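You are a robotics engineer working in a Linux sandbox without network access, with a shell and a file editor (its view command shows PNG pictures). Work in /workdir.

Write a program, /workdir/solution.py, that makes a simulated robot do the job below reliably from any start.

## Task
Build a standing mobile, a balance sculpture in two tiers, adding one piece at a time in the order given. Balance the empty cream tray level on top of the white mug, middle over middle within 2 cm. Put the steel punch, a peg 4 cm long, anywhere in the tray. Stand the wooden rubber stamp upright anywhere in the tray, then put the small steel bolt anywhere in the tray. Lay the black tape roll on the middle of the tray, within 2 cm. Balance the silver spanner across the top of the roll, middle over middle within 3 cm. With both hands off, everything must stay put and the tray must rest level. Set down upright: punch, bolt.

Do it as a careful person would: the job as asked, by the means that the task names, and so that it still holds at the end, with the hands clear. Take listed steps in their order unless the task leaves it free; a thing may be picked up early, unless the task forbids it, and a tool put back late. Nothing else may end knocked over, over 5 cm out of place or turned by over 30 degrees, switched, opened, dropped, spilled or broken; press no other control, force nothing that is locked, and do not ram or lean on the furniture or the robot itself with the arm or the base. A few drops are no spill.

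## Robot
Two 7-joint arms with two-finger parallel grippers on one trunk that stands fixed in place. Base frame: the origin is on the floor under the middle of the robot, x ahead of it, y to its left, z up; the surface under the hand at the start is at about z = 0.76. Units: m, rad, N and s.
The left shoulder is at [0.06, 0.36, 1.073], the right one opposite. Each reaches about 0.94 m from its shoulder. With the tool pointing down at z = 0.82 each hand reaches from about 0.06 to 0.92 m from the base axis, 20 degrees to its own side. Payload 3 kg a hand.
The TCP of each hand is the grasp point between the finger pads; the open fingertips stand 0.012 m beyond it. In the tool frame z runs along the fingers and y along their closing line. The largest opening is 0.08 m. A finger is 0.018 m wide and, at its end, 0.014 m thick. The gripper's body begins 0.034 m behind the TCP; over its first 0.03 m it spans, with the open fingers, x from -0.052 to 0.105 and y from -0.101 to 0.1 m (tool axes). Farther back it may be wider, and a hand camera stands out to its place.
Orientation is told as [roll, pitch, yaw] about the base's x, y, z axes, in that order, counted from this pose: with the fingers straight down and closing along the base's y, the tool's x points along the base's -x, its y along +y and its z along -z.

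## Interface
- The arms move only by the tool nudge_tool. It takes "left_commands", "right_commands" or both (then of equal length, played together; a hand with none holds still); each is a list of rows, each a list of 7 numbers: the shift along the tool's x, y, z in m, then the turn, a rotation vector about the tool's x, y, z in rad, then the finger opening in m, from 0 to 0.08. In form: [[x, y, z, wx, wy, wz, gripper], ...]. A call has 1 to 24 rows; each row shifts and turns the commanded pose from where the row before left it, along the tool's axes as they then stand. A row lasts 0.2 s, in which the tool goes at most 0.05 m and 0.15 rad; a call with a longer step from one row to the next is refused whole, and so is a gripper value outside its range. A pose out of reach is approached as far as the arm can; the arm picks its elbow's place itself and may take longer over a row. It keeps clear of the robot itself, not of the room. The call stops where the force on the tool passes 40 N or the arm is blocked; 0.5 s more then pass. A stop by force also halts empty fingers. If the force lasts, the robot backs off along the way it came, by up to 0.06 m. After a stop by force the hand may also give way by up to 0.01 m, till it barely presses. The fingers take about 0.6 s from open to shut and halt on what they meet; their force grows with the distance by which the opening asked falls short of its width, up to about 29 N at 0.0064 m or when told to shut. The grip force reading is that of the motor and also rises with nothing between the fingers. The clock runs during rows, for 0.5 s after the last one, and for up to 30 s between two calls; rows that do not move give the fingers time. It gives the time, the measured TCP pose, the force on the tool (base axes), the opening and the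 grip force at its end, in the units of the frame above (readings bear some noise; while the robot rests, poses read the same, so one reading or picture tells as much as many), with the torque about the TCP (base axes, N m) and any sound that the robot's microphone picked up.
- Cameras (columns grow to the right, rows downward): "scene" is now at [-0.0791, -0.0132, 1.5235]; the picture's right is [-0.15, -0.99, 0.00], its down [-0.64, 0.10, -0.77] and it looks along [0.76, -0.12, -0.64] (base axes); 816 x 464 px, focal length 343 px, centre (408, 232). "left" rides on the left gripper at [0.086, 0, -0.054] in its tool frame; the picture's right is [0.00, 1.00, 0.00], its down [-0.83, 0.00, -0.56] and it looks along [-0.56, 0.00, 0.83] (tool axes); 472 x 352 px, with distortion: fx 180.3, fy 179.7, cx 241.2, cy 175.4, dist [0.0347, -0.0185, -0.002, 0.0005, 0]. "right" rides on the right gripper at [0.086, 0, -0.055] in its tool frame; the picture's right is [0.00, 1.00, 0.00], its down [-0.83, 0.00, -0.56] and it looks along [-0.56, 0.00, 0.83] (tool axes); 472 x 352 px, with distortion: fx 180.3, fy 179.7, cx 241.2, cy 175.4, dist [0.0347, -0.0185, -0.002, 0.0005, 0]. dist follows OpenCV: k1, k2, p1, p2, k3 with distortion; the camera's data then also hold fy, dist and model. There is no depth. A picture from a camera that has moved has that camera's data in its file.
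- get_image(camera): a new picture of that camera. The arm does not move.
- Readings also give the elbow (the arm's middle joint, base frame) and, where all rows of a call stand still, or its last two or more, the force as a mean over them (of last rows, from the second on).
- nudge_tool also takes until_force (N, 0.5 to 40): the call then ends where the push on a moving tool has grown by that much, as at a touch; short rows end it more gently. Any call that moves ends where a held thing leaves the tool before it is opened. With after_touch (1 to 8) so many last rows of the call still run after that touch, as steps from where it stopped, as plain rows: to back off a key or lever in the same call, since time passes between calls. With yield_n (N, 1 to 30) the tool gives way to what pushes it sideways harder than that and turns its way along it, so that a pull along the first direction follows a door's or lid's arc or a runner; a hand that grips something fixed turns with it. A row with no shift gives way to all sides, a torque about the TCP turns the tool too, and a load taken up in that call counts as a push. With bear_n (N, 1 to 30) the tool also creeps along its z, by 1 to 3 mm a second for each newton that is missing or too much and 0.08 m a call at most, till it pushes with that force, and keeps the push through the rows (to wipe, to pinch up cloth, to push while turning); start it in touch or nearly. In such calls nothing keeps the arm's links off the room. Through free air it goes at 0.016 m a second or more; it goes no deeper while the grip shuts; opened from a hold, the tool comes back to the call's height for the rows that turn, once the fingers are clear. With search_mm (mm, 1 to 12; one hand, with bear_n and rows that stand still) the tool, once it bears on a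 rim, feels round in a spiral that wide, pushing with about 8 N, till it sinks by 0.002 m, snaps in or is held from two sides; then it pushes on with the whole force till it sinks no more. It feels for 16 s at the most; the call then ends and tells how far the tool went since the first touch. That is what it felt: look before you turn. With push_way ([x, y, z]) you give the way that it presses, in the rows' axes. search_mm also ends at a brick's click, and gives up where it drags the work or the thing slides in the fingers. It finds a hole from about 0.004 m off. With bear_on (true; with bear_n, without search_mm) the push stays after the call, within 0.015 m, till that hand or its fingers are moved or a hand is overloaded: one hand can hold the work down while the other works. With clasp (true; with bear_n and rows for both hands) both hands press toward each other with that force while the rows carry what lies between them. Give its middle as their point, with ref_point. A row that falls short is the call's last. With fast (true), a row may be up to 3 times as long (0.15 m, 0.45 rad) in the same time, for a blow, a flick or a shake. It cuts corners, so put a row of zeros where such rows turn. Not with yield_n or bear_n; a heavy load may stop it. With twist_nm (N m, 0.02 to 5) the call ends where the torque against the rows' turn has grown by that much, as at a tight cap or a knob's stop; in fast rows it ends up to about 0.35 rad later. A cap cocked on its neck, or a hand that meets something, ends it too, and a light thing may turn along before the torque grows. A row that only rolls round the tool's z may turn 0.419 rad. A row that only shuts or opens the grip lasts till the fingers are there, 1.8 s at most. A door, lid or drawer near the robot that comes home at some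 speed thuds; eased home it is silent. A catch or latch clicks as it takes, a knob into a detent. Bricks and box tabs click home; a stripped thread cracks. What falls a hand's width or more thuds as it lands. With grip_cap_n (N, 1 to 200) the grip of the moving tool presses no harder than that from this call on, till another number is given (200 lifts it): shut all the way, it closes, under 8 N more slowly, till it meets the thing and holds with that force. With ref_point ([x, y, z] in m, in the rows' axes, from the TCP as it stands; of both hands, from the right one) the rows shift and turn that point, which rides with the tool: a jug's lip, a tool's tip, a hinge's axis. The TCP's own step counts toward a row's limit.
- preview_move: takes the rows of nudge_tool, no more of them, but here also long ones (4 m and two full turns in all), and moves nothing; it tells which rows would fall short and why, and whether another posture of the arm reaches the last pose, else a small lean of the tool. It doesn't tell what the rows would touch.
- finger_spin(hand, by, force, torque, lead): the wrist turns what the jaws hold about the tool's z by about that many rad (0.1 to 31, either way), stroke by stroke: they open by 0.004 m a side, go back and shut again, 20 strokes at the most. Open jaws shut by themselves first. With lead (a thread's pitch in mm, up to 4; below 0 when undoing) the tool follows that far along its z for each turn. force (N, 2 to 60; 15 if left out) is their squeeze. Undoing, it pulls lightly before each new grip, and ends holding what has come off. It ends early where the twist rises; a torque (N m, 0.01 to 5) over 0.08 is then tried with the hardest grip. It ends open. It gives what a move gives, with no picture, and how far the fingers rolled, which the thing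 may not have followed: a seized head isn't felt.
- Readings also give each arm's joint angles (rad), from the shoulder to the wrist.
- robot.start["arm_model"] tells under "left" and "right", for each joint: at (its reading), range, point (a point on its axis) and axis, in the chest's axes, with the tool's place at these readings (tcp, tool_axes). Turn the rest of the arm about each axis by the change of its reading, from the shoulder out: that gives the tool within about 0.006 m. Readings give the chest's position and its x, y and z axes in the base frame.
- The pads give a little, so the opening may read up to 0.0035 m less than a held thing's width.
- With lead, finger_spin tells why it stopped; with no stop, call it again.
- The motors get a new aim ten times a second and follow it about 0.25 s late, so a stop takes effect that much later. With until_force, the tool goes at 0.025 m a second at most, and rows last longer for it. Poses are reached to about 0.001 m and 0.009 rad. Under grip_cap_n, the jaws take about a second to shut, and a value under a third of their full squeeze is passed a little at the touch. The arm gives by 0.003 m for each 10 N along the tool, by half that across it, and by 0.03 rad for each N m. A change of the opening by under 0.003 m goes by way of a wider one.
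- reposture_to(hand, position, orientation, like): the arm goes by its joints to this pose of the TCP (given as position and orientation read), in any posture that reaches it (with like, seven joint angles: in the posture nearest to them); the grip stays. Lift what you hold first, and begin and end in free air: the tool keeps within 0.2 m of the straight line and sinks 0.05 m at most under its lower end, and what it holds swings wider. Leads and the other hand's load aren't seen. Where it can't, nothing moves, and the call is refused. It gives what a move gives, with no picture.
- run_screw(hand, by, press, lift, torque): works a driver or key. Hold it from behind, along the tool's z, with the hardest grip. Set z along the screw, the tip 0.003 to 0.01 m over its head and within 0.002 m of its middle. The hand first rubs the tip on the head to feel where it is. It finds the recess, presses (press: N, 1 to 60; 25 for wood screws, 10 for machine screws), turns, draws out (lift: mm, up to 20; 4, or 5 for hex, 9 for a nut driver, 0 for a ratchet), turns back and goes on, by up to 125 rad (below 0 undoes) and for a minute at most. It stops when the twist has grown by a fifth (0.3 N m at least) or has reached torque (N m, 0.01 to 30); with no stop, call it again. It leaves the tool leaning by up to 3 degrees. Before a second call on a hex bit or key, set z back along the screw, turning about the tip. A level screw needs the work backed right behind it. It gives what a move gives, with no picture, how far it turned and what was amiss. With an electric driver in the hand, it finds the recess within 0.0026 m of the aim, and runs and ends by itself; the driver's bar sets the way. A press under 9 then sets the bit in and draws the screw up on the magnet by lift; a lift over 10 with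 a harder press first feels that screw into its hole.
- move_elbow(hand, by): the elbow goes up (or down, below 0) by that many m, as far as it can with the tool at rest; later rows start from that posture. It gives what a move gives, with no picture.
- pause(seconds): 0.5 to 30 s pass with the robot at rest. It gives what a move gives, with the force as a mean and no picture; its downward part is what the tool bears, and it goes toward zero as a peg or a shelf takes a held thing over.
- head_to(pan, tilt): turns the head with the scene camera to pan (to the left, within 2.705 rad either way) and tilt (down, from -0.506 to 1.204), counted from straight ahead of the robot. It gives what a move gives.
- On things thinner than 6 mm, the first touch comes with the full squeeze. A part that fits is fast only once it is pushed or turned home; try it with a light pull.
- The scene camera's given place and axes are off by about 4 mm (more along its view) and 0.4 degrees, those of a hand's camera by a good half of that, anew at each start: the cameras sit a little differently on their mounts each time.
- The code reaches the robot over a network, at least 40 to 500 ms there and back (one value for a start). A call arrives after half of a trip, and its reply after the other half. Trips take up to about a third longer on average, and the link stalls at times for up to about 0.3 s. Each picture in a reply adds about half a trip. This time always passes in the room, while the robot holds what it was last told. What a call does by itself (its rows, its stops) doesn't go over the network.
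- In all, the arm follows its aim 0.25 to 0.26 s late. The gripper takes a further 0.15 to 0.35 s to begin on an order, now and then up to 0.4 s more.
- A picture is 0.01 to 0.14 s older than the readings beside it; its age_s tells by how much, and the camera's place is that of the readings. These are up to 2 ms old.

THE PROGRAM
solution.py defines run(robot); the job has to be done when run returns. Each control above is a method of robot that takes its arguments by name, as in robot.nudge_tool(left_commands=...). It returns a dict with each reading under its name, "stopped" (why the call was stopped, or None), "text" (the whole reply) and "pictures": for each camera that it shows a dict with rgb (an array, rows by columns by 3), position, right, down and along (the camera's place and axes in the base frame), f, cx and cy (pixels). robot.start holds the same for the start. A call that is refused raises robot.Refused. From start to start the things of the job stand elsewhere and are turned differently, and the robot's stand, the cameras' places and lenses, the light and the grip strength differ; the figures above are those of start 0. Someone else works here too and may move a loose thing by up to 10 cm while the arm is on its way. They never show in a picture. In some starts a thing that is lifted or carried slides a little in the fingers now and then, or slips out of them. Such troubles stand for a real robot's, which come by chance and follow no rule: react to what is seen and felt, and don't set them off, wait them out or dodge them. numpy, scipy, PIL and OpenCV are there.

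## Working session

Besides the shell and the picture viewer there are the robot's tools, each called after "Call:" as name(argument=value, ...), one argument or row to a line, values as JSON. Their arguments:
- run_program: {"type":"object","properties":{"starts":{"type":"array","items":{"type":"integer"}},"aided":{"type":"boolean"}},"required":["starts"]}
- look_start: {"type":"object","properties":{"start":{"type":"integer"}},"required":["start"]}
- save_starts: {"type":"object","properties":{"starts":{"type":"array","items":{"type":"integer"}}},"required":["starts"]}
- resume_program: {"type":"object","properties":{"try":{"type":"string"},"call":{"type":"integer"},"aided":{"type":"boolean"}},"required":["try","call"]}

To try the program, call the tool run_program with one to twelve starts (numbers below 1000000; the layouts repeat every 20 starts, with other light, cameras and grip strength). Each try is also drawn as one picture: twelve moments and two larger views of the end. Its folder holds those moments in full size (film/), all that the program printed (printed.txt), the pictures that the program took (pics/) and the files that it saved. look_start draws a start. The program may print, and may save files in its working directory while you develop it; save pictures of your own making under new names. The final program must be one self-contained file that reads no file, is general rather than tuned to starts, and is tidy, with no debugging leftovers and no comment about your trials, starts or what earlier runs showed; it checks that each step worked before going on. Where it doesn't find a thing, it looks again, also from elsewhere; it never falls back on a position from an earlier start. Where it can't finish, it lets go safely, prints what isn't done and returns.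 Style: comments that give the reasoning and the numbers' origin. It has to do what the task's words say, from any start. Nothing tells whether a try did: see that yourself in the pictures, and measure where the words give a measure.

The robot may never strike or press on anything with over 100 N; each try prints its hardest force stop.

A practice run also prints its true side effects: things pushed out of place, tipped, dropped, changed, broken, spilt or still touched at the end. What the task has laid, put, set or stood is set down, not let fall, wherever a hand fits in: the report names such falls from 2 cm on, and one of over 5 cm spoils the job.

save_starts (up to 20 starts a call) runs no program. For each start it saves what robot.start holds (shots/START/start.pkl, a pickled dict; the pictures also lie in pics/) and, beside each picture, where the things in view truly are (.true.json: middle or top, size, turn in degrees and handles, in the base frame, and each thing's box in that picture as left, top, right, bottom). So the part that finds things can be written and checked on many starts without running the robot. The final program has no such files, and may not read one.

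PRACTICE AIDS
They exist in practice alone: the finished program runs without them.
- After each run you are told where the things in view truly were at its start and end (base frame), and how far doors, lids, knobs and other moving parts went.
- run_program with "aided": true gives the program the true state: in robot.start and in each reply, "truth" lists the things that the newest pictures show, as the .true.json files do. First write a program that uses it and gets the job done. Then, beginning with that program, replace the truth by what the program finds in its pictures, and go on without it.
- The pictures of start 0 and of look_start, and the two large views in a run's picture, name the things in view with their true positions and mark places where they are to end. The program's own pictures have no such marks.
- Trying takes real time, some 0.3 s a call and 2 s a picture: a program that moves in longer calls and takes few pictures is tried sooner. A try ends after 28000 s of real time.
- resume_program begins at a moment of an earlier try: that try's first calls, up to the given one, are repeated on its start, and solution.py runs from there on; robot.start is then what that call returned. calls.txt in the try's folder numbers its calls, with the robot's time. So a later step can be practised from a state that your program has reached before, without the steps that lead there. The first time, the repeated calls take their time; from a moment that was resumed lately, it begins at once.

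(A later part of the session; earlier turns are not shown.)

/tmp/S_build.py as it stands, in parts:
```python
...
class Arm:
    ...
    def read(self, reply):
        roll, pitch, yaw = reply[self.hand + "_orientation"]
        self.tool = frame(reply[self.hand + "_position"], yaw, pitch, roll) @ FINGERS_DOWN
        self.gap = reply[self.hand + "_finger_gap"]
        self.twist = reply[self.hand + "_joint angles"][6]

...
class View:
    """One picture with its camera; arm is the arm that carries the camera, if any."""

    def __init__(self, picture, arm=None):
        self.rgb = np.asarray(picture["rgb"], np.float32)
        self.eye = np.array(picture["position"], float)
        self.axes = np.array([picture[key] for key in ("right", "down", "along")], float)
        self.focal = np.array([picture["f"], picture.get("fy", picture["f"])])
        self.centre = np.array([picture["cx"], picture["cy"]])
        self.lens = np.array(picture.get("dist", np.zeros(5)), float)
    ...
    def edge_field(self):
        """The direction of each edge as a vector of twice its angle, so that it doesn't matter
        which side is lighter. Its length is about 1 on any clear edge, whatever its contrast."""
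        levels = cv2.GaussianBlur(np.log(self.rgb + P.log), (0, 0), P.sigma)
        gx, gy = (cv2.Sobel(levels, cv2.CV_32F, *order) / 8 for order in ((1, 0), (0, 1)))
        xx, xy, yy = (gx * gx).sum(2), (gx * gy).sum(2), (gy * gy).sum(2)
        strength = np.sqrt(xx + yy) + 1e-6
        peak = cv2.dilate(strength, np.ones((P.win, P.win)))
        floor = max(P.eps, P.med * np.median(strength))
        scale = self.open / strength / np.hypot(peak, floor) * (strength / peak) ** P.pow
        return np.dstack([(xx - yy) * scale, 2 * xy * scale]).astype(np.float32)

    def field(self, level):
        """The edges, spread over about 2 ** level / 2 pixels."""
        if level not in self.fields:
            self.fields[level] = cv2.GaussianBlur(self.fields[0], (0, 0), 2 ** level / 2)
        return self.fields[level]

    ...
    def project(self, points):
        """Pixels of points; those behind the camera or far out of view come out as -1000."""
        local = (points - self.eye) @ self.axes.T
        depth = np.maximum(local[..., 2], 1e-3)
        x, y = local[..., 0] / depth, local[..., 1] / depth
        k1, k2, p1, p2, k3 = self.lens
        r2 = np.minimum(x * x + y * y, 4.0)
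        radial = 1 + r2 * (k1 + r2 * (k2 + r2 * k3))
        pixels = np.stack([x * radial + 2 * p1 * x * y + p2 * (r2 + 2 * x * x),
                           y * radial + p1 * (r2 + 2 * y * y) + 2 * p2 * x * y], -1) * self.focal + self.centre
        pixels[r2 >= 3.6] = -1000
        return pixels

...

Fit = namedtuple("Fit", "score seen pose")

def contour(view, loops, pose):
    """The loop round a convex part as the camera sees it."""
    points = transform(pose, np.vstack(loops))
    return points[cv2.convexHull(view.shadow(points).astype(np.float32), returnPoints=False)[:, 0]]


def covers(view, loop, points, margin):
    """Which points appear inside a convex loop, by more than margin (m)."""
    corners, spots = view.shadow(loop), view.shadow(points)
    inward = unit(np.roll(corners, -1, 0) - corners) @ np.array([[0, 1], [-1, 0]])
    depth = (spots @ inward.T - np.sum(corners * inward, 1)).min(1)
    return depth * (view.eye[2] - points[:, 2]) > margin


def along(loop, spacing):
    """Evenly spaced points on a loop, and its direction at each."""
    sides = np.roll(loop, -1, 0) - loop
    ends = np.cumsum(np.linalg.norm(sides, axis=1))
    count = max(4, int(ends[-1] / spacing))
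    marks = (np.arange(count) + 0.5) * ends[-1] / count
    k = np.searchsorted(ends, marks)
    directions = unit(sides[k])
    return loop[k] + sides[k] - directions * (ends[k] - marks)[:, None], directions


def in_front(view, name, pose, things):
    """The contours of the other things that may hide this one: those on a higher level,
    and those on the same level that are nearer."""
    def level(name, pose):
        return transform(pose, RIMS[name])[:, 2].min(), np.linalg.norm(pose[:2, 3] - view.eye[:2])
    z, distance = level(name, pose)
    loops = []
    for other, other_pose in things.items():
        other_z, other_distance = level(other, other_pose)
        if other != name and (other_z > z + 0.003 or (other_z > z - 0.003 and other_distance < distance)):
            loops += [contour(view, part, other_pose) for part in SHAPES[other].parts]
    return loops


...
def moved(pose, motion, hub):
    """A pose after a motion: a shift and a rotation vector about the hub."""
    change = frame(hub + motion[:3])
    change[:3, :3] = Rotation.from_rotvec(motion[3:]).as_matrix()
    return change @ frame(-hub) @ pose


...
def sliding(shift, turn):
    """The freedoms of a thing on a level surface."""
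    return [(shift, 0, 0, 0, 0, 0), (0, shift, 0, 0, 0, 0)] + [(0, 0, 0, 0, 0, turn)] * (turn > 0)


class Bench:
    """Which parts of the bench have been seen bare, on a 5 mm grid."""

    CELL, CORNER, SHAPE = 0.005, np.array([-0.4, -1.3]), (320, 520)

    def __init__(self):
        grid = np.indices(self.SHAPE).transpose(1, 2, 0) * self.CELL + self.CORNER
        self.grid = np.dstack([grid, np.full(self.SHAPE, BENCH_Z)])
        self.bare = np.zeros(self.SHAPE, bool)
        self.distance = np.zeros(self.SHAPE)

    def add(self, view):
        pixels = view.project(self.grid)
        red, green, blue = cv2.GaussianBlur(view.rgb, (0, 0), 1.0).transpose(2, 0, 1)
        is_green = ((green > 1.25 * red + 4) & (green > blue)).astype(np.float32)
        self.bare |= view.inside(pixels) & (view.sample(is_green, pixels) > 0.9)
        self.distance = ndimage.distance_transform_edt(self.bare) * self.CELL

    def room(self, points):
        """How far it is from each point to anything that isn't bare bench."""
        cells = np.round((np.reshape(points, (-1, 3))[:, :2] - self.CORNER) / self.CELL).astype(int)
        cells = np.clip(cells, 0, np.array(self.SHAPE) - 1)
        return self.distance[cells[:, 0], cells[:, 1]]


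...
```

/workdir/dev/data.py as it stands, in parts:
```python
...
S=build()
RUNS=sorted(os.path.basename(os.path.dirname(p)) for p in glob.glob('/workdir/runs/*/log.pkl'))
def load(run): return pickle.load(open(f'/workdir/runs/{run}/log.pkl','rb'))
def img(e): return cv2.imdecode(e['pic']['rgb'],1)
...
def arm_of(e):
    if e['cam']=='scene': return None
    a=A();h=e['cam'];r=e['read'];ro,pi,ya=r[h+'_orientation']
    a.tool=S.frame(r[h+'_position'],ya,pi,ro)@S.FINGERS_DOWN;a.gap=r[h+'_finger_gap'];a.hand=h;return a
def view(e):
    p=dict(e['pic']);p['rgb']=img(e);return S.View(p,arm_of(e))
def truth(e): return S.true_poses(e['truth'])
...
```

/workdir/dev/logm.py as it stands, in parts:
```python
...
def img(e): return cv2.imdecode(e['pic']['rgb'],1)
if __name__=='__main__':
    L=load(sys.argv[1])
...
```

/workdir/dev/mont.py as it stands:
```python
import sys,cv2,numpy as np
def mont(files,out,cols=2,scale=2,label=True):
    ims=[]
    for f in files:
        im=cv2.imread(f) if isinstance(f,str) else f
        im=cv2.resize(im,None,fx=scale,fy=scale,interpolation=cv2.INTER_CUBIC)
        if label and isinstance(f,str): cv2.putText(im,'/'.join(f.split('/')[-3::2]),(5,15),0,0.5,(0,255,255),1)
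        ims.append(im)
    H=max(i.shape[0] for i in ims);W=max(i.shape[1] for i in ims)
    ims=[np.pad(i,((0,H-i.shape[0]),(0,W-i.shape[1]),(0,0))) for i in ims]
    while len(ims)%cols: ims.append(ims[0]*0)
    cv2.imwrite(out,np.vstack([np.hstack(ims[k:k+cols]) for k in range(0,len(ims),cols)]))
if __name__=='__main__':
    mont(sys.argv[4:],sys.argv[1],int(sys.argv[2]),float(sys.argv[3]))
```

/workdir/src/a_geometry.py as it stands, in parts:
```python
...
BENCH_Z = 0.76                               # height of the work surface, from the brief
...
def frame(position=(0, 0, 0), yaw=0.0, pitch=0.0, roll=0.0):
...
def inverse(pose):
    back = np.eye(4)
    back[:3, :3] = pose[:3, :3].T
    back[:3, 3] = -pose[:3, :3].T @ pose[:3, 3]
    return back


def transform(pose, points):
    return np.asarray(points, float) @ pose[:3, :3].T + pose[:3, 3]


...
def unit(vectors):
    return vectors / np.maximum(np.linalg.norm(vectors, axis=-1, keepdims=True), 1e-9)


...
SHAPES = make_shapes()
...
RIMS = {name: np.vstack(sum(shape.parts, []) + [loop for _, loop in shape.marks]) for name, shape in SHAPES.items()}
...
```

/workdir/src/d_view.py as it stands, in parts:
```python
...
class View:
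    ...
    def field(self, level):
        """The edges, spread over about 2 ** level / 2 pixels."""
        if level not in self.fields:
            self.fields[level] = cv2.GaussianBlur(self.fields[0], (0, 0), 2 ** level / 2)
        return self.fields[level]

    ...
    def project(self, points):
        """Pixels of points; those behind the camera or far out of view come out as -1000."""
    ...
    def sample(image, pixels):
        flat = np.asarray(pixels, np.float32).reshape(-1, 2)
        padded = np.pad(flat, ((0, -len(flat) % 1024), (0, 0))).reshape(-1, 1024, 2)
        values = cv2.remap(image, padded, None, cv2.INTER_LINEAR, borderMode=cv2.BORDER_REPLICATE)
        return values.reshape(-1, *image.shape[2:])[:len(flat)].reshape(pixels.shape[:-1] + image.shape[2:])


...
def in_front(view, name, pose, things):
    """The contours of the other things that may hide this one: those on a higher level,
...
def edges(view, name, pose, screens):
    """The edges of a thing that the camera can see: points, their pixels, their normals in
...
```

View /workdir/view/m.png

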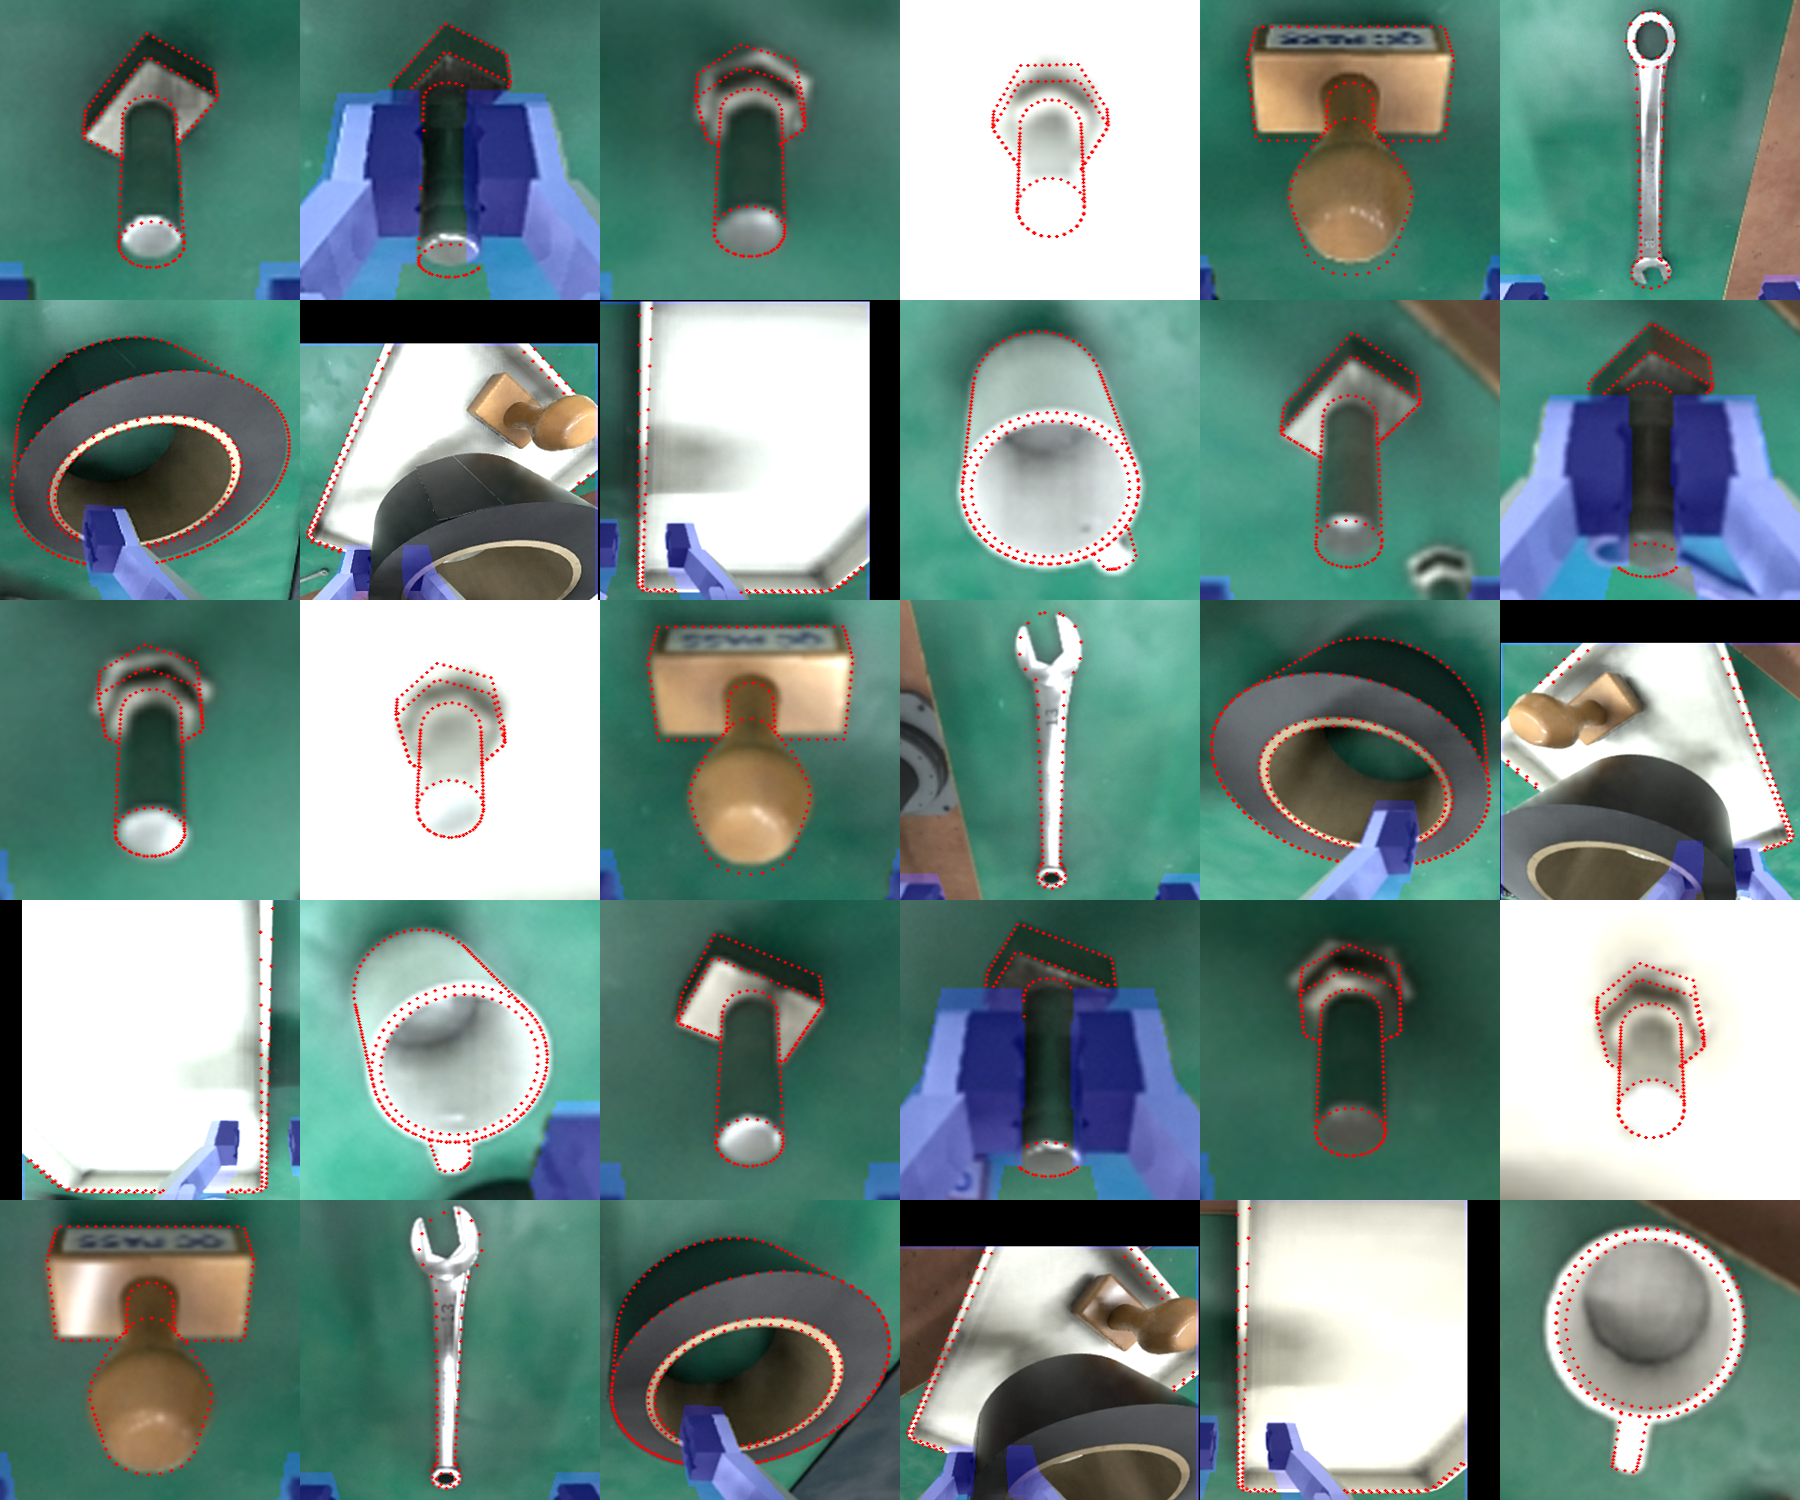

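```bash
cd /workdir/dev; cat > calib.py <<'E'
# true mount errors of the hand cameras per run, from truth
from data import *
from scipy import optimize
from scipy.spatial.transform import Rotation as R
import json
def apply(v,c):
    if not hasattr(v,'eye0'): v.eye0=v.eye.copy();v.axes0=v.axes.copy()
    T=v.tool[:3,:3];v.eye=v.eye0+T@(np.array(c[:3])*1e-3);v.axes=v.axes0@R.from_rotvec(T@(np.array(c[3:])*5e-3)).as_matrix().T
if __name__=='__main__':
  out={}
  for run in RUNS[int(sys.argv[1])::2]:
    L=load(run)
    for cam in ('left','right'):
        items=[]
        for e in L:
            if e['cam']!=cam or e['tag'].split()[0] in('gripped','lifted','trouble','low'): continue
            TT=truth(e);T={n:p for n,(p,t) in TT.items()};v=view(e);v.field(2);v.field(1);v.rgb=None;its=[]
            for n,(p,t) in TT.items():
                if t>2 or np.linalg.norm(p[:3,3]-v.eye)>0.45 or p[2,3]+S.RIMS[n][:,2].max()>v.eye[2]-0.03: continue
                pts,px,nr,seen=S.edges(v,n,p,S.in_front(v,n,p,T))
                if seen>0.5: its.append((pts[::2],nr[::2]))
            if its: items.append((v,np.vstack([i[0] for i in its]),np.vstack([i[1] for i in its])))
        def cost(c,lv):
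            s=0;n=0
            for v,pts,nr in items:
                apply(v,c);s+=(v.sample(v.field(lv),v.project(pts))*nr).sum();n+=len(pts)
            return -s/n
        c=np.zeros(6)
        for lv in (2,1,0): r=optimize.minimize(cost,c,args=(lv,),method='BFGS',options=dict(eps=0.1,gtol=2e-4,maxiter=25));c=r.x
        print(run,cam,len(items),np.round(c,1),'%.3f -> %.3f'%(-cost(np.zeros(6),0),-r.fun),flush=True);out[run+cam]=c.tolist()
  json.dump(out,open(f'calib{sys.argv[1]}.json','w'))
E
export OMP_NUM_THREADS=1; (python calib.py 0 > c0.txt &  python calib.py 1 > c1.txt; wait); cat c0.txt c1.txt
```

```text
005_start0 left 23 [ 0.3 -0.8 -1.5 -0.4 -1.2  0.4] 0.375 -> 0.529
005_start0 right 15 [-0.4  1.  -2.1  1.   0.  -0.7] 0.419 -> 0.507
005_start10 left 22 [ 0.5  0.1 -1.9 -0.4 -0.8 -0.3] 0.412 -> 0.543
005_start10 right 17 [ 2.  -0.7 -2.1  0.1  0.4 -0.1] 0.401 -> 0.506
005_start7 left 14 [ 0.1  1.1 -0.9 -0.4 -0.5 -1.2] 0.269 -> 0.509
005_start7 right 17 [-0.2  0.6 -0.1 -1.2 -0.3 -0.1] 0.423 -> 0.566
006_start22 left 19 [ 2.1 -1.7 -3.9 -0.1 -0.3  1. ] 0.309 -> 0.577
006_start22 right 15 [ 0.5  0.6 -3.2 -1.2 -0.3 -0.2] 0.293 -> 0.469
006_start24 left 12 [ 3.3 -0.1 -2.7 -0.5 -0.2 -1.1] 0.411 -> 0.583
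006_start24 right 9 [-0.   2.1  1.3  0.6  0.4  0.6] 0.411 -> 0.525
006_start26 left 25 [ 1.8 -1.5 -4.6 -0.9 -0.8 -1.5] 0.370 -> 0.584
006_start26 right 14 [-1.9 -2.4  2.8 -1.  -0.9 -1.5] 0.449 -> 0.553
006_start29 left 27 [ 1.6  3.  -4.5 -1.7 -0.7 -0.9] 0.163 -> 0.535
006_start29 right 5 [-1.2  0.9  1.8 -1.  -1.6  0.6] 0.458 -> 0.586
006_start32 left 27 [-1.7 -0.1  1.9 -1.  -0.4  0.9] 0.415 -> 0.553
006_start32 right 12 [-3.  -0.4  3.  -0.5 -0.7 -1.2] 0.379 -> 0.521
006_start34 left 23 [-3.2  1.4  2.2 -0.4 -0.7 -0. ] 0.298 -> 0.554
006_start34 right 17 [ 1.   0.1 -0.1 -1.6 -0.3  0. ] 0.379 -> 0.550
005_start1 left 27 [ 0.1 -0.5 -2.2 -0.6 -1.5 -0.3] 0.331 -> 0.551
005_start1 right 14 [ 0.6 -0.5 -0.2 -1.2  0.3 -0.5] 0.484 -> 0.575Traceback (most recent call last):
  File "/workdir/dev/calib.py", line 29, in <module>
    for lv in (2,1,0): r=optimize.minimize(cost,c,args=(lv,),method='BFGS',options=dict(eps=0.1,gtol=2e-4,maxiter=25));c=r.x
                         ~~~~~~~~~~~~~~~~~^^^^^^^^^^^^^^^^^^^^^^^^^^^^^^^^^^^^^^^^^^^^^^^^^^^^^^^^^^^^^^^^^^^^^^^^^^^^
    res = _minimize_bfgs(fun, x0, args, jac, callback, **options)
    sf = _prepare_scalar_function(fun, x0, jac, args=args, epsilon=eps,
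                                  finite_diff_rel_step=finite_diff_rel_step,
                                  workers=workers)
    sf = ScalarFunction(fun, x0, args, grad, hess,
                        finite_diff_rel_step, bounds, epsilon=epsilon,
                        workers=workers)
    self._update_fun()
    ~~~~~~~~~~~~~~~~^^
    fx = self._wrapped_fun(self.x)
    fx = self.f(np.copy(x), *self.args)
  File "/workdir/dev/calib.py", line 27, in cost
    return -s/n
           ~~^~
ZeroDivisionError: division by zero
```

```bash
cd /workdir/dev; sed -i 's/        def cost(c,lv):/        if len(items)<3: continue\n        def cost(c,lv):/' calib.py; export OMP_NUM_THREADS=1; python calib.py 1 | tail -n 14; cat > t.py <<'E'
from data import *
from calib import apply
import json
C={**json.load(open('calib0.json')),**json.load(open('calib1.json'))}
ys=np.arange(-0.075,0.075,0.0001);zs=np.arange(0.02,-0.04,-0.0001)
G=np.stack([np.full((len(zs),len(ys)),0.009),*np.meshgrid(ys,zs)],-1)
out=[]
for cam in ('left','right'):
  acc=0;n=0
  for run in RUNS:
    if run+cam not in C: continue
    L=[e for e in load(run) if e['cam']==cam and e['read'][cam+'_finger_gap']>0.079][:3]
    for e in L:
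        v=view(e);apply(v,C[run+cam]);px=v.project(S.transform(v.tool,G)).astype(np.float32)
        acc=acc+cv2.remap(v.rgb,px,None,cv2.INTER_CUBIC);n+=1
  im=np.clip(acc/n*1.3,0,255).astype(np.uint8)[:,:,::-1].copy()
  for y in range(-70,75,5): cv2.line(im,(int((y+75)*10),0),(int((y+75)*10),12),(0,255,255),1);cv2.putText(im,str(y),(int((y+75)*10)-10,25),0,0.4,(0,255,255))
  for z in range(15,-40,-5): cv2.line(im,(730,(20-z)*10),(770,(20-z)*10),(0,255,255),1);cv2.putText(im,str(z),(775,(20-z)*10+4),0,0.4,(0,255,255))
  out.append(im)
cv2.imwrite('/workdir/view/m.png',np.vstack(out))
E
python t.py
```

```text
005_start8 left 13 [ 3.9 -0.3 -1.9 -0.5 -0.1 -1.3] 0.361 -> 0.578
005_start8 right 24 [ 2.4 -1.3 -3.7 -0.8 -0.6  0. ] 0.363 -> 0.526
006_start23 left 18 [ 1.3  0.1 -1.1 -1.  -0.3 -0.6] 0.397 -> 0.571
006_start23 right 17 [-1.9 -0.1  1.1 -0.8 -0.6 -0.8] 0.395 -> 0.576
006_start25 left 21 [ 0.8  0.8 -0.9 -0.5  0.2  0.5] 0.463 -> 0.571
006_start25 right 10 [-1.3  0.3 -1.6 -0.7 -0.9 -0.4] 0.382 -> 0.549
006_start27 left 18 [-0.4  1.8  0.7 -1.   0.5 -1.2] 0.205 -> 0.504
006_start27 right 22 [-3.6  1.9 -2.1  0.6  0.5  0.7] 0.349 -> 0.542
006_start31 left 19 [ 0.5  0.5  0.2 -0.8  0.2 -0.3] 0.362 -> 0.507
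006_start31 right 18 [ 2.  -0.1  0.6 -0.6 -0.5 -0.9] 0.475 -> 0.589
006_start33 left 23 [ 2.9 -0.2 -1.8 -0.   0.9 -0.7] 0.330 -> 0.498
006_start33 right 6 [-2.  -0.5  1.  -0.4 -1.   0.9] 0.608 -> 0.705
006_start35 left 23 [-5.   1.4  2.7 -0.3 -0.6 -0.1] 0.222 -> 0.553
006_start35 right 18 [-2.5 -0.   1.6 -0.7 -1.  -0.1] 0.353 -> 0.540
```

View /workdir/view/m.png

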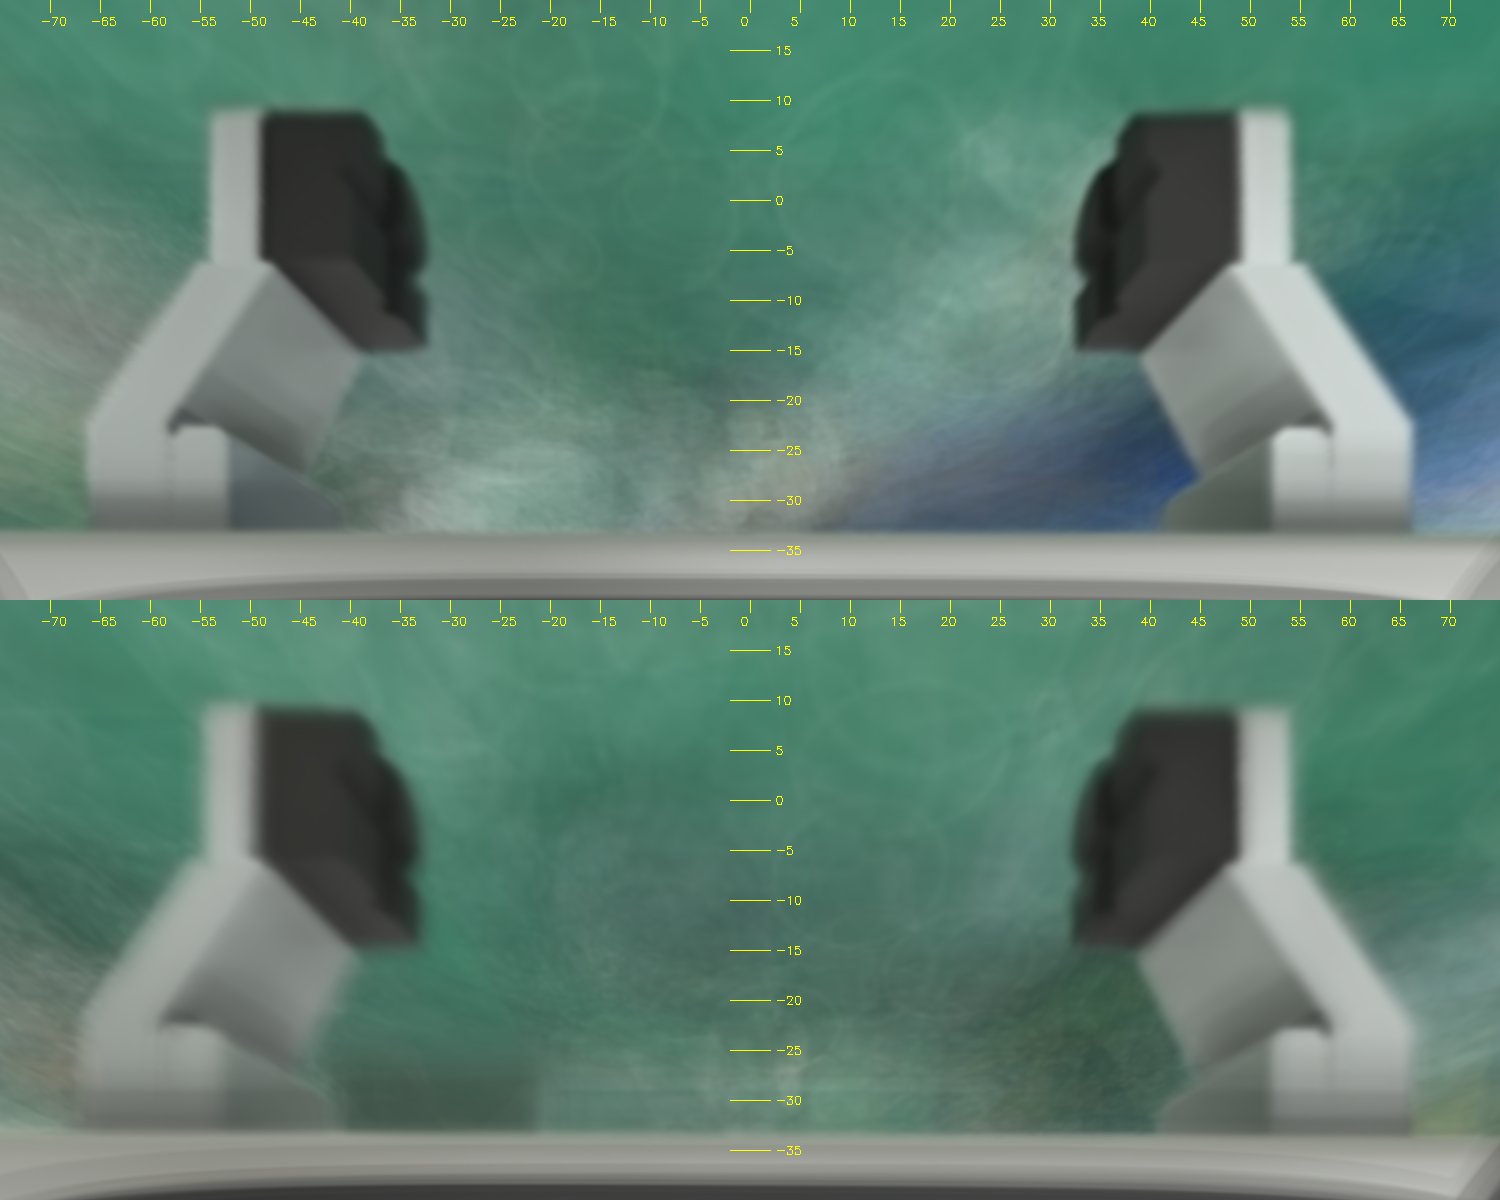

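```bash
cd /workdir/src; cat > d_view.py <<'E'
# --------------------------------------------------------------------------------------
# Pictures, and fitting the things' shapes to the edges in them.
# --------------------------------------------------------------------------------------
class P:
    log, sigma, win, eps, med, pow = 25.0, 0.6, 3, 0.03, 3.0, 0.0


# A finger as the hand camera sees it, in mm: across the finger, out from the pad's face,
# along the tool. First as three convex pieces, each between two sections (half width,
# inner face, outer face, place); then as the straight edges that always stand out.
FINGER_PIECES = [((9.5, 0.3, 14.7, 10), (9.5, 0.3, 14.7, -7)), ((9.5, 7, 16, -6), (10.5, 17, 27, -22)),
                 ((10.5, 11, 27, -22), (10.5, 11, 27, -36))]
FINGER_LINES = [((9, 0, 9.2), (9, 14, 9.2)), ((9, 14, 9.2), (9, 14, -6)), ((9, 9, 9.2), (9, 9, -6)),
                ((9, 15.3, -6.2), (9, 26.2, -22)), ((9, 8, -6), (-9, 8, -6)), ((-9, 8, -6), (-9, 0, -6))]

Fit = namedtuple("Fit", "score seen pose")


class View:
    """One picture with its camera; arm is the arm that carries the camera, if any."""

    def __init__(self, picture, arm=None):
        self.rgb = np.asarray(picture["rgb"], np.float32)
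        self.eye = np.array(picture["position"], float)
        self.axes = np.array([picture[key] for key in ("right", "down", "along")], float)
        self.focal = np.array([picture["f"], picture.get("fy", picture["f"])])
        self.centre = np.array([picture["cx"], picture["cy"]]) - 0.5    # counted to a pixel's middle
        self.lens = np.array(picture.get("dist", np.zeros(5)), float)
        self.size = np.array(self.rgb.shape[1::-1])
        self.open = np.pad(np.ones(self.size[::-1] - 6, np.float32), 3)   # 1 where it shows the room
        if arm:
            self.eye += arm.tool[:3, :3] @ arm.mount_error
            self.blank_hand(arm)
        self.fields = {0: self.edge_field()}

    def blank_hand(self, arm):
        body = self.project(transform(arm.tool, [(0.009, 0.06, -0.032)]))
        self.open[int(body[0, 1]):] = 0
        for side, piece in itertools.product((-1, 1), FINGER_PIECES):
            corners = [(x * half, side * (500 * arm.gap + y), z)
                       for half, inner, outer, z in piece for x in (-1, 1) for y in (inner, outer)]
            pixels = self.project(transform(arm.tool, np.divide(corners, 1000)))
            cv2.fillConvexPoly(self.open, cv2.convexHull(pixels.round().astype(np.int32)), 0)

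    def project(self, points):
        """Pixels of points; those behind the camera or far out of view come out as -1000."""
        local = (points - self.eye) @ self.axes.T
        depth = np.maximum(local[..., 2], 1e-3)
        x, y = local[..., 0] / depth, local[..., 1] / depth
        k1, k2, p1, p2, k3 = self.lens
        r2 = np.minimum(x * x + y * y, 4.0)
        radial = 1 + r2 * (k1 + r2 * (k2 + r2 * k3))
        pixels = np.stack([x * radial + 2 * p1 * x * y + p2 * (r2 + 2 * x * x),
                           y * radial + p1 * (r2 + 2 * y * y) + 2 * p2 * x * y], -1) * self.focal + self.centre
        pixels[r2 >= 3.6] = -1000
        return pixels

    def shadow(self, points):
        """Where points appear on a level plane 1 m under the camera: a picture without
        lens or border, for telling what hides what."""
        return (points[:, :2] - self.eye[:2]) / np.maximum(self.eye[2] - points[:, 2:], 0.003)

    @staticmethod
    def sample(image, pixels):
        flat = np.asarray(pixels, np.float32).reshape(-1, 2)
        padded = np.pad(flat, ((0, -len(flat) % 1024), (0, 0))).reshape(-1, 1024, 2)
        values = cv2.remap(image, padded, None, cv2.INTER_LINEAR)
        return values.reshape(-1, *image.shape[2:])[:len(flat)].reshape(pixels.shape[:-1] + image.shape[2:])

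    def edge_field(self):
        """The direction of each edge as a vector of twice its angle, so that it doesn't matter
        which side is lighter. Its length is about 1 on any clear edge, whatever its contrast."""
        levels = cv2.GaussianBlur(np.log(self.rgb + P.log), (0, 0), P.sigma)
        gx, gy = (cv2.Sobel(levels, cv2.CV_32F, *order) / 8 for order in ((1, 0), (0, 1)))
        xx, xy, yy = (gx * gx).sum(2), (gx * gy).sum(2), (gy * gy).sum(2)
        strength = np.sqrt(xx + yy) + 1e-6
        peak = cv2.dilate(strength, np.ones((P.win, P.win)))
        floor = max(P.eps, P.med * np.median(strength))
        scale = self.open / strength / np.hypot(peak, floor) * (strength / peak) ** P.pow
        return np.dstack([(xx - yy) * scale, 2 * xy * scale]).astype(np.float32)

    def field(self, level):
        """The edges, spread over about 2 ** level / 2 pixels."""
        if level not in self.fields:
            self.fields[level] = cv2.GaussianBlur(self.fields[0], (0, 0), 2 ** level / 2)
        return self.fields[level]


def contour(view, part, pose):
    """The loop round a convex part as the camera sees it."""
    points = transform(pose, np.vstack(part))
    return points[cv2.convexHull(view.shadow(points).astype(np.float32), returnPoints=False)[:, 0]]


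def covers(view, loop, points, margin):
    """Which points appear inside a convex loop, by more than margin (m)."""
    corners, spots = view.shadow(loop), view.shadow(points)
    inward = unit(np.roll(corners, -1, 0) - corners) @ np.array([[0, 1], [-1, 0]])
    depth = (spots @ inward.T - np.sum(corners * inward, 1)).min(1)
    return depth * (view.eye[2] - points[:, 2]) > margin


def along(loop, spacing):
    """Evenly spaced points on a loop, and its direction at each."""
    sides = np.roll(loop, -1, 0) - loop
    ends = np.cumsum(np.linalg.norm(sides, axis=1))
    count = max(4, int(ends[-1] / spacing))
    marks = (np.arange(count) + 0.5) * ends[-1] / count
    k = np.searchsorted(ends, marks)
    directions = unit(sides[k])
    return loop[k] + sides[k] - directions * (ends[k] - marks)[:, None], directions


def screens(view, name, pose, things):
    """The contours of the other things that may hide this one: those on a higher level,
    and those on the same level that are nearer."""
    def rank(name, pose):
        return transform(pose, RIMS[name])[:, 2].min(), np.linalg.norm(pose[:2, 3] - view.eye[:2])
    z, distance = rank(name, pose)
    loops = []
    for other, other_pose in things.items():
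        other_z, other_distance = rank(other, other_pose)
        if other != name and (other_z > z + 0.003 or (other_z > z - 0.003 and other_distance < distance)):
            loops += [contour(view, part, other_pose) for part in SHAPES[other].parts]
    return loops


def edges(view, name, pose, in_front=()):
    """The edges that a thing shows to the camera: points, directions, and whether each is in sight."""
    shape = SHAPES[name]
    loops = [contour(view, part, pose) for part in shape.parts]
    distances = np.array([np.linalg.norm(loop.mean(0) - view.eye) for loop in loops])
    marks = [(k, transform(pose, loop)) for k, loop in shape.marks]
    marks = [(k, loop) for k, loop in marks if (view.eye - loop[0]) @ pose[:3, 2] > 0]
    spacing = np.ptp(RIMS[name], axis=0).max() / 28
    samples = [along(loop, spacing) for loop in loops + [loop for _, loop in marks]]
    owner = np.repeat(list(range(len(loops))) + [k for k, _ in marks], [len(points) for points, _ in samples])
    points, directions = (np.vstack(column) for column in zip(*samples))
    shown = np.ones(len(points), bool)
    for k, loop in enumerate(loops):
        # The mug's and the spanner's parts run into each other with no edge between them.
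        behind = owner != k if name == "spanner" else owner > k if name == "mug" else distances[owner] > distances[k]
        if behind.any():
            shown &= ~(behind & covers(view, loop, points, 0.0003))
    points, directions = points[shown], directions[shown]
    in_sight = view.sample(view.open, view.project(points)) > 0.99
    for loop in in_front:
        in_sight &= ~covers(view, loop, points, -0.002)
    return points, directions, in_sight


def moved(pose, motion, hub):
    """A pose after a motion: a shift and a rotation vector about the hub."""
    change = frame(hub + motion[:3])
    change[:3, :3] = Rotation.from_rotvec(motion[3:]).as_matrix()
    return change @ frame(-hub) @ pose


def fit_edges(view, edges_at, pose, freedoms, hub=None, rounds=6):
    """The pose within the freedoms (rows of greatest motions about the hub) whose edges best
    match the picture. Each round tries a grid of motions on edges blurred to suit the grid,
    and leaves the next round one grid step of freedom."""
    freedoms = np.array(freedoms, float)
    steps = 5 if len(freedoms) < 4 else 3
    for _ in range(rounds):
        points, directions, in_sight = edges_at(pose)
        if in_sight.sum() < 10:
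            return Fit(0.0, 0.0, pose)
        points, directions, pivot = points[in_sight], directions[in_sight], pose[:3, 3] if hub is None else hub
        pixels = view.project(points)
        dx, dy = unit(view.project(points + 0.001 * directions) - pixels).T
        normals = np.c_[dy * dy - dx * dx, -2 * dx * dy].astype(np.float32)
        speeds = freedoms[:, None, :3] + np.cross(freedoms[:, None, 3:], points - pivot)
        slopes = 100 * (view.project(points + 0.01 * speeds) - pixels)
        spans = np.percentile(np.linalg.norm(slopes, axis=2), 75, axis=1)
        pitch = max(spans.max() / steps, 0.25)      # of the grid, in pixels
        counts = np.ceil(spans / pitch - 1e-6).clip(1, steps).astype(int)
        grid = np.stack(np.meshgrid(*[np.linspace(-1, 1, 2 * n + 1) for n in counts]), -1).reshape(-1, len(counts))
        field = view.field(int(np.clip(np.log2(pitch) + 0.8, 0, 5)))
        values = view.sample(field, pixels + np.tensordot(grid, slopes, 1))
        # The second term keeps a thing where it was along a freedom that the picture doesn't tell.
        scores = values.reshape(len(grid), -1) @ normals.ravel() / len(points) - 0.002 * np.sum(grid ** 2, 1)
        best = np.argmax(scores)
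        pose = moved(pose, grid[best] @ freedoms, pivot)
        if pitch == 0.25:
            break
        freedoms, steps = 1.3 * freedoms / counts[:, None], 3
    return Fit(scores[best], in_sight.mean(), pose)


def sliding(shift, turn):
    """The freedoms of a thing on a level surface."""
    return [(shift, 0, 0, 0, 0, 0), (0, shift, 0, 0, 0, 0)] + [(0, 0, 0, 0, 0, turn)] * (turn > 0)


def mount_error(picture, arm):
    """How far a hand camera sits from its given place (tool axes), or None. That is several mm,
    and shows as the same shift, the other way, of the fingers in its picture."""
    lines = np.array([[(x, side * (500 * arm.gap + y), z) for x, y, z in line]
                      for side in (-1, 1) for line in FINGER_LINES]) / 1000
    points = np.linspace(lines[:, 0], lines[:, 1], 12)[1:-1]
    directions = np.broadcast_to(unit(lines[:, 1] - lines[:, 0]), points.shape).reshape(-1, 3)
    view = View(picture)
    fit = fit_edges(view, lambda pose: (transform(pose, points.reshape(-1, 3)), directions @ pose[:3, :3].T,
                                        np.ones(len(directions), bool)),
                    arm.tool, np.c_[view.axes * [[0.006], [0.006], [0.012]], np.zeros((3, 3))])
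    return -transform(inverse(arm.tool), fit.pose[:3, 3]), fit.score


class Bench:
    """Which parts of the bench have been seen bare, on a 5 mm grid."""

    CELL, CORNER, SHAPE = 0.005, np.array([-0.4, -1.3]), (320, 520)

    def __init__(self):
        grid = np.indices(self.SHAPE).transpose(1, 2, 0) * self.CELL + self.CORNER
        self.grid = np.dstack([grid, np.full(self.SHAPE, BENCH_Z)])
        self.bare = np.zeros(self.SHAPE, bool)
        self.distance = np.zeros(self.SHAPE)

    def add(self, view):
        pixels = view.project(self.grid)
        red, green, blue = cv2.GaussianBlur(view.rgb, (0, 0), 1.0).transpose(2, 0, 1)
        is_green = ((green > 1.25 * red + 4) & (green > blue)).astype(np.float32)
        self.bare |= view.sample(is_green * view.open, pixels) > 0.9
        self.distance = ndimage.distance_transform_edt(self.bare) * self.CELL

    def room(self, points):
        """How far it is from each point to anything that isn't bare bench."""
        cells = np.round((np.reshape(points, (-1, 3))[:, :2] - self.CORNER) / self.CELL).astype(int)
        cells = np.clip(cells, 0, np.array(self.SHAPE) - 1)
        return self.distance[cells[:, 0], cells[:, 1]]


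E
cd ../dev; python - <<'E'
s=open('data.py').read()
s=s.replace("a.hand=h;return a","a.hand=h;a.mount_error=e.get('mount',np.zeros(3));return a")
s=s.replace("def load(run): return pickle.load(open(f'/workdir/runs/{run}/log.pkl','rb'))","""def pic(e): return dict(e['pic'],rgb=img(e))
def load(run,mount=True):
    L=pickle.load(open(f'/workdir/runs/{run}/log.pkl','rb'))
    for cam in ('left','right') if mount else ():
        e=[e for e in L if e['cam']==cam][0];m=S.mount_error(pic(e),arm_of(e))[0]
        for e in L:
            if e['cam']==cam: e['mount']=m
    return L""")
open('data.py','w').write(s)
E
cat > t.py <<'E'
from data import *
import json
C={**json.load(open('calib0.json')),**json.load(open('calib1.json'))}
D=[]
for run in RUNS:
  L=load(run,False)
  for cam in ('left','right'):
    if run+cam not in C: continue
    r=[S.mount_error(pic(e),arm_of(e)) for e in [e for e in L if e['cam']==cam and e['read'][cam+'_finger_gap']>0.079][:5]]
    m=np.array([x[0] for x in r])*1000
    D.append(m[0]-C[run+cam][:3]);print(run,cam,np.round(m[0],1),np.round(C[run+cam][:3],1),'spread',np.round(np.ptp(m,axis=0),1),'min score %.2f'%min(x[1] for x in r))
print(np.mean(D,0),np.std(D,0))
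E
python t.py | tail -n 16
```

```text
006_start26 right [-2.8 -1.   2.5] [-1.9 -2.4  2.8] spread [1.6 0.7 0.4] min score 0.72
006_start27 left [0.2 2.8 1.1] [-0.4  1.8  0.7] spread [0.4 0.6 0.7] min score 0.74
006_start27 right [-2.7  0.3 -1.7] [-3.6  1.9 -2.1] spread [0.8 1.1 0.4] min score 0.70
006_start29 left [ 1.4  4.3 -4.5] [ 1.6  3.  -4.5] spread [0.3 0.3 0.4] min score 0.69
006_start29 right [-3.1  1.3  2.4] [-1.2  0.9  1.8] spread [1.8 1.5 0.4] min score 0.71
006_start31 left [0.9 0.2 0.6] [0.5 0.5 0.2] spread [0.3 0.7 0.2] min score 0.71
006_start31 right [ 2.1 -0.8  0.5] [ 2.  -0.1  0.6] spread [1.5 1.5 0.6] min score 0.71
006_start32 left [-1.6 -0.5  1.9] [-1.7 -0.1  1.9] spread [1.  0.6 0.4] min score 0.68
006_start32 right [-3.1  0.5  2.6] [-3.  -0.4  3. ] spread [0.7 0.6 0.5] min score 0.74
006_start33 left [ 4.1 -0.2 -1.1] [ 2.9 -0.2 -1.8] spread [1.  0.9 0.3] min score 0.77
006_start33 right [-3.2 -0.   0.7] [-2.  -0.5  1. ] spread [0.9 2.5 0.6] min score 0.74
006_start34 left [-3.   1.2  2.3] [-3.2  1.4  2.2] spread [1.1 0.3 0.6] min score 0.71
006_start34 right [0.6 1.  0.1] [ 1.   0.1 -0.1] spread [0.6 1.5 0.3] min score 0.68
006_start35 left [-4.8  1.4  2.8] [-5.   1.4  2.7] spread [0.4 0.6 0.5] min score 0.71
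006_start35 right [-3.4  0.7  2. ] [-2.5 -0.   1.6] spread [0.9 0.5 0.7] min score 0.66
[-0.15342538  0.20394501  0.07820306] [0.66934774 0.7882469  0.42537204]
```

```bash
cd /workdir/dev; python - <<'E'
from data import *
L=load(RUNS[0],False);print({k:v for k,v in L[3]['pic'].items() if k!='rgb'})
for e in L[:22]:
    if e['cam']=='scene': continue
    a=arm_of(e);print(e['cam'],e['tag'],np.round(S.transform(S.inverse(a.tool),e['pic']['position'])*1000,1),np.round(np.array(e['pic']['along'])@a.tool[:3,:3],3))
E
```

```text
{'position': array([0.543 , 0.4586, 1.1214]), 'right': array([-2.029e-01,  9.792e-01, -2.000e-04]), 'down': array([0.936 , 0.1941, 0.2938]), 'along': array([ 0.2877,  0.0595, -0.9559]), 'f': 180.3, 'cx': 241.2, 'cy': 175.4, 'fy': 179.7, 'dist': array([ 0.0347, -0.0185, -0.002 ,  0.0005,  0.    ]), 'model': 'radial', 'age_s': 0.02}
right start [ 85.2  -0.8 -54.9] [-0.563  0.001  0.827]
left start [ 85.7   0.3 -54.6] [-0.563  0.001  0.827]
left survey [ 85.3   0.  -54.4] [-0.563  0.002  0.826]
left survey [ 85.6   0.4 -54.6] [-0.563  0.001  0.826]
right survey [ 85.3  -1.  -54.5] [-0.563  0.002  0.826]
right survey [ 85.4  -1.2 -54.5] [-0.563  0.001  0.826]
right hover bolt [ 85.7  -0.8 -54.8] [-0.563 -0.001  0.826]
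right near bolt [ 85.8  -1.  -54.6] [-0.562  0.001  0.827]
right gripped bolt [ 85.6  -0.9 -54.9] [-0.563 -0.     0.827]
right lifted bolt [ 85.8  -0.6 -54.5] [-0.563 -0.001  0.827]
right over bolt [ 86.4  -0.7 -54.5] [-0.564 -0.     0.826]
right low bolt [ 86.2  -0.8 -54.5] [-0.563  0.     0.827]
right after bolt [ 86.3  -0.8 -55.1] [-0.562 -0.     0.827]
right hover tray [ 85.1  -0.8 -54.3] [-0.562  0.001  0.827]
right near tray [ 85.   -0.6 -54.5] [-0.564  0.001  0.826]
right hover tray [ 84.9  -1.  -54.7] [-0.563 -0.     0.827]
right near tray [ 85.4  -0.4 -54.5] [-0.564  0.     0.826]
right gripped tray [ 84.7  -1.2 -54.6] [-0.563  0.002  0.827]
right lifted tray [ 85.2  -0.6 -54.6] [-0.563  0.001  0.826]
right over tray [ 84.4   0.3 -54.5] [-0.562 -0.     0.827]
```

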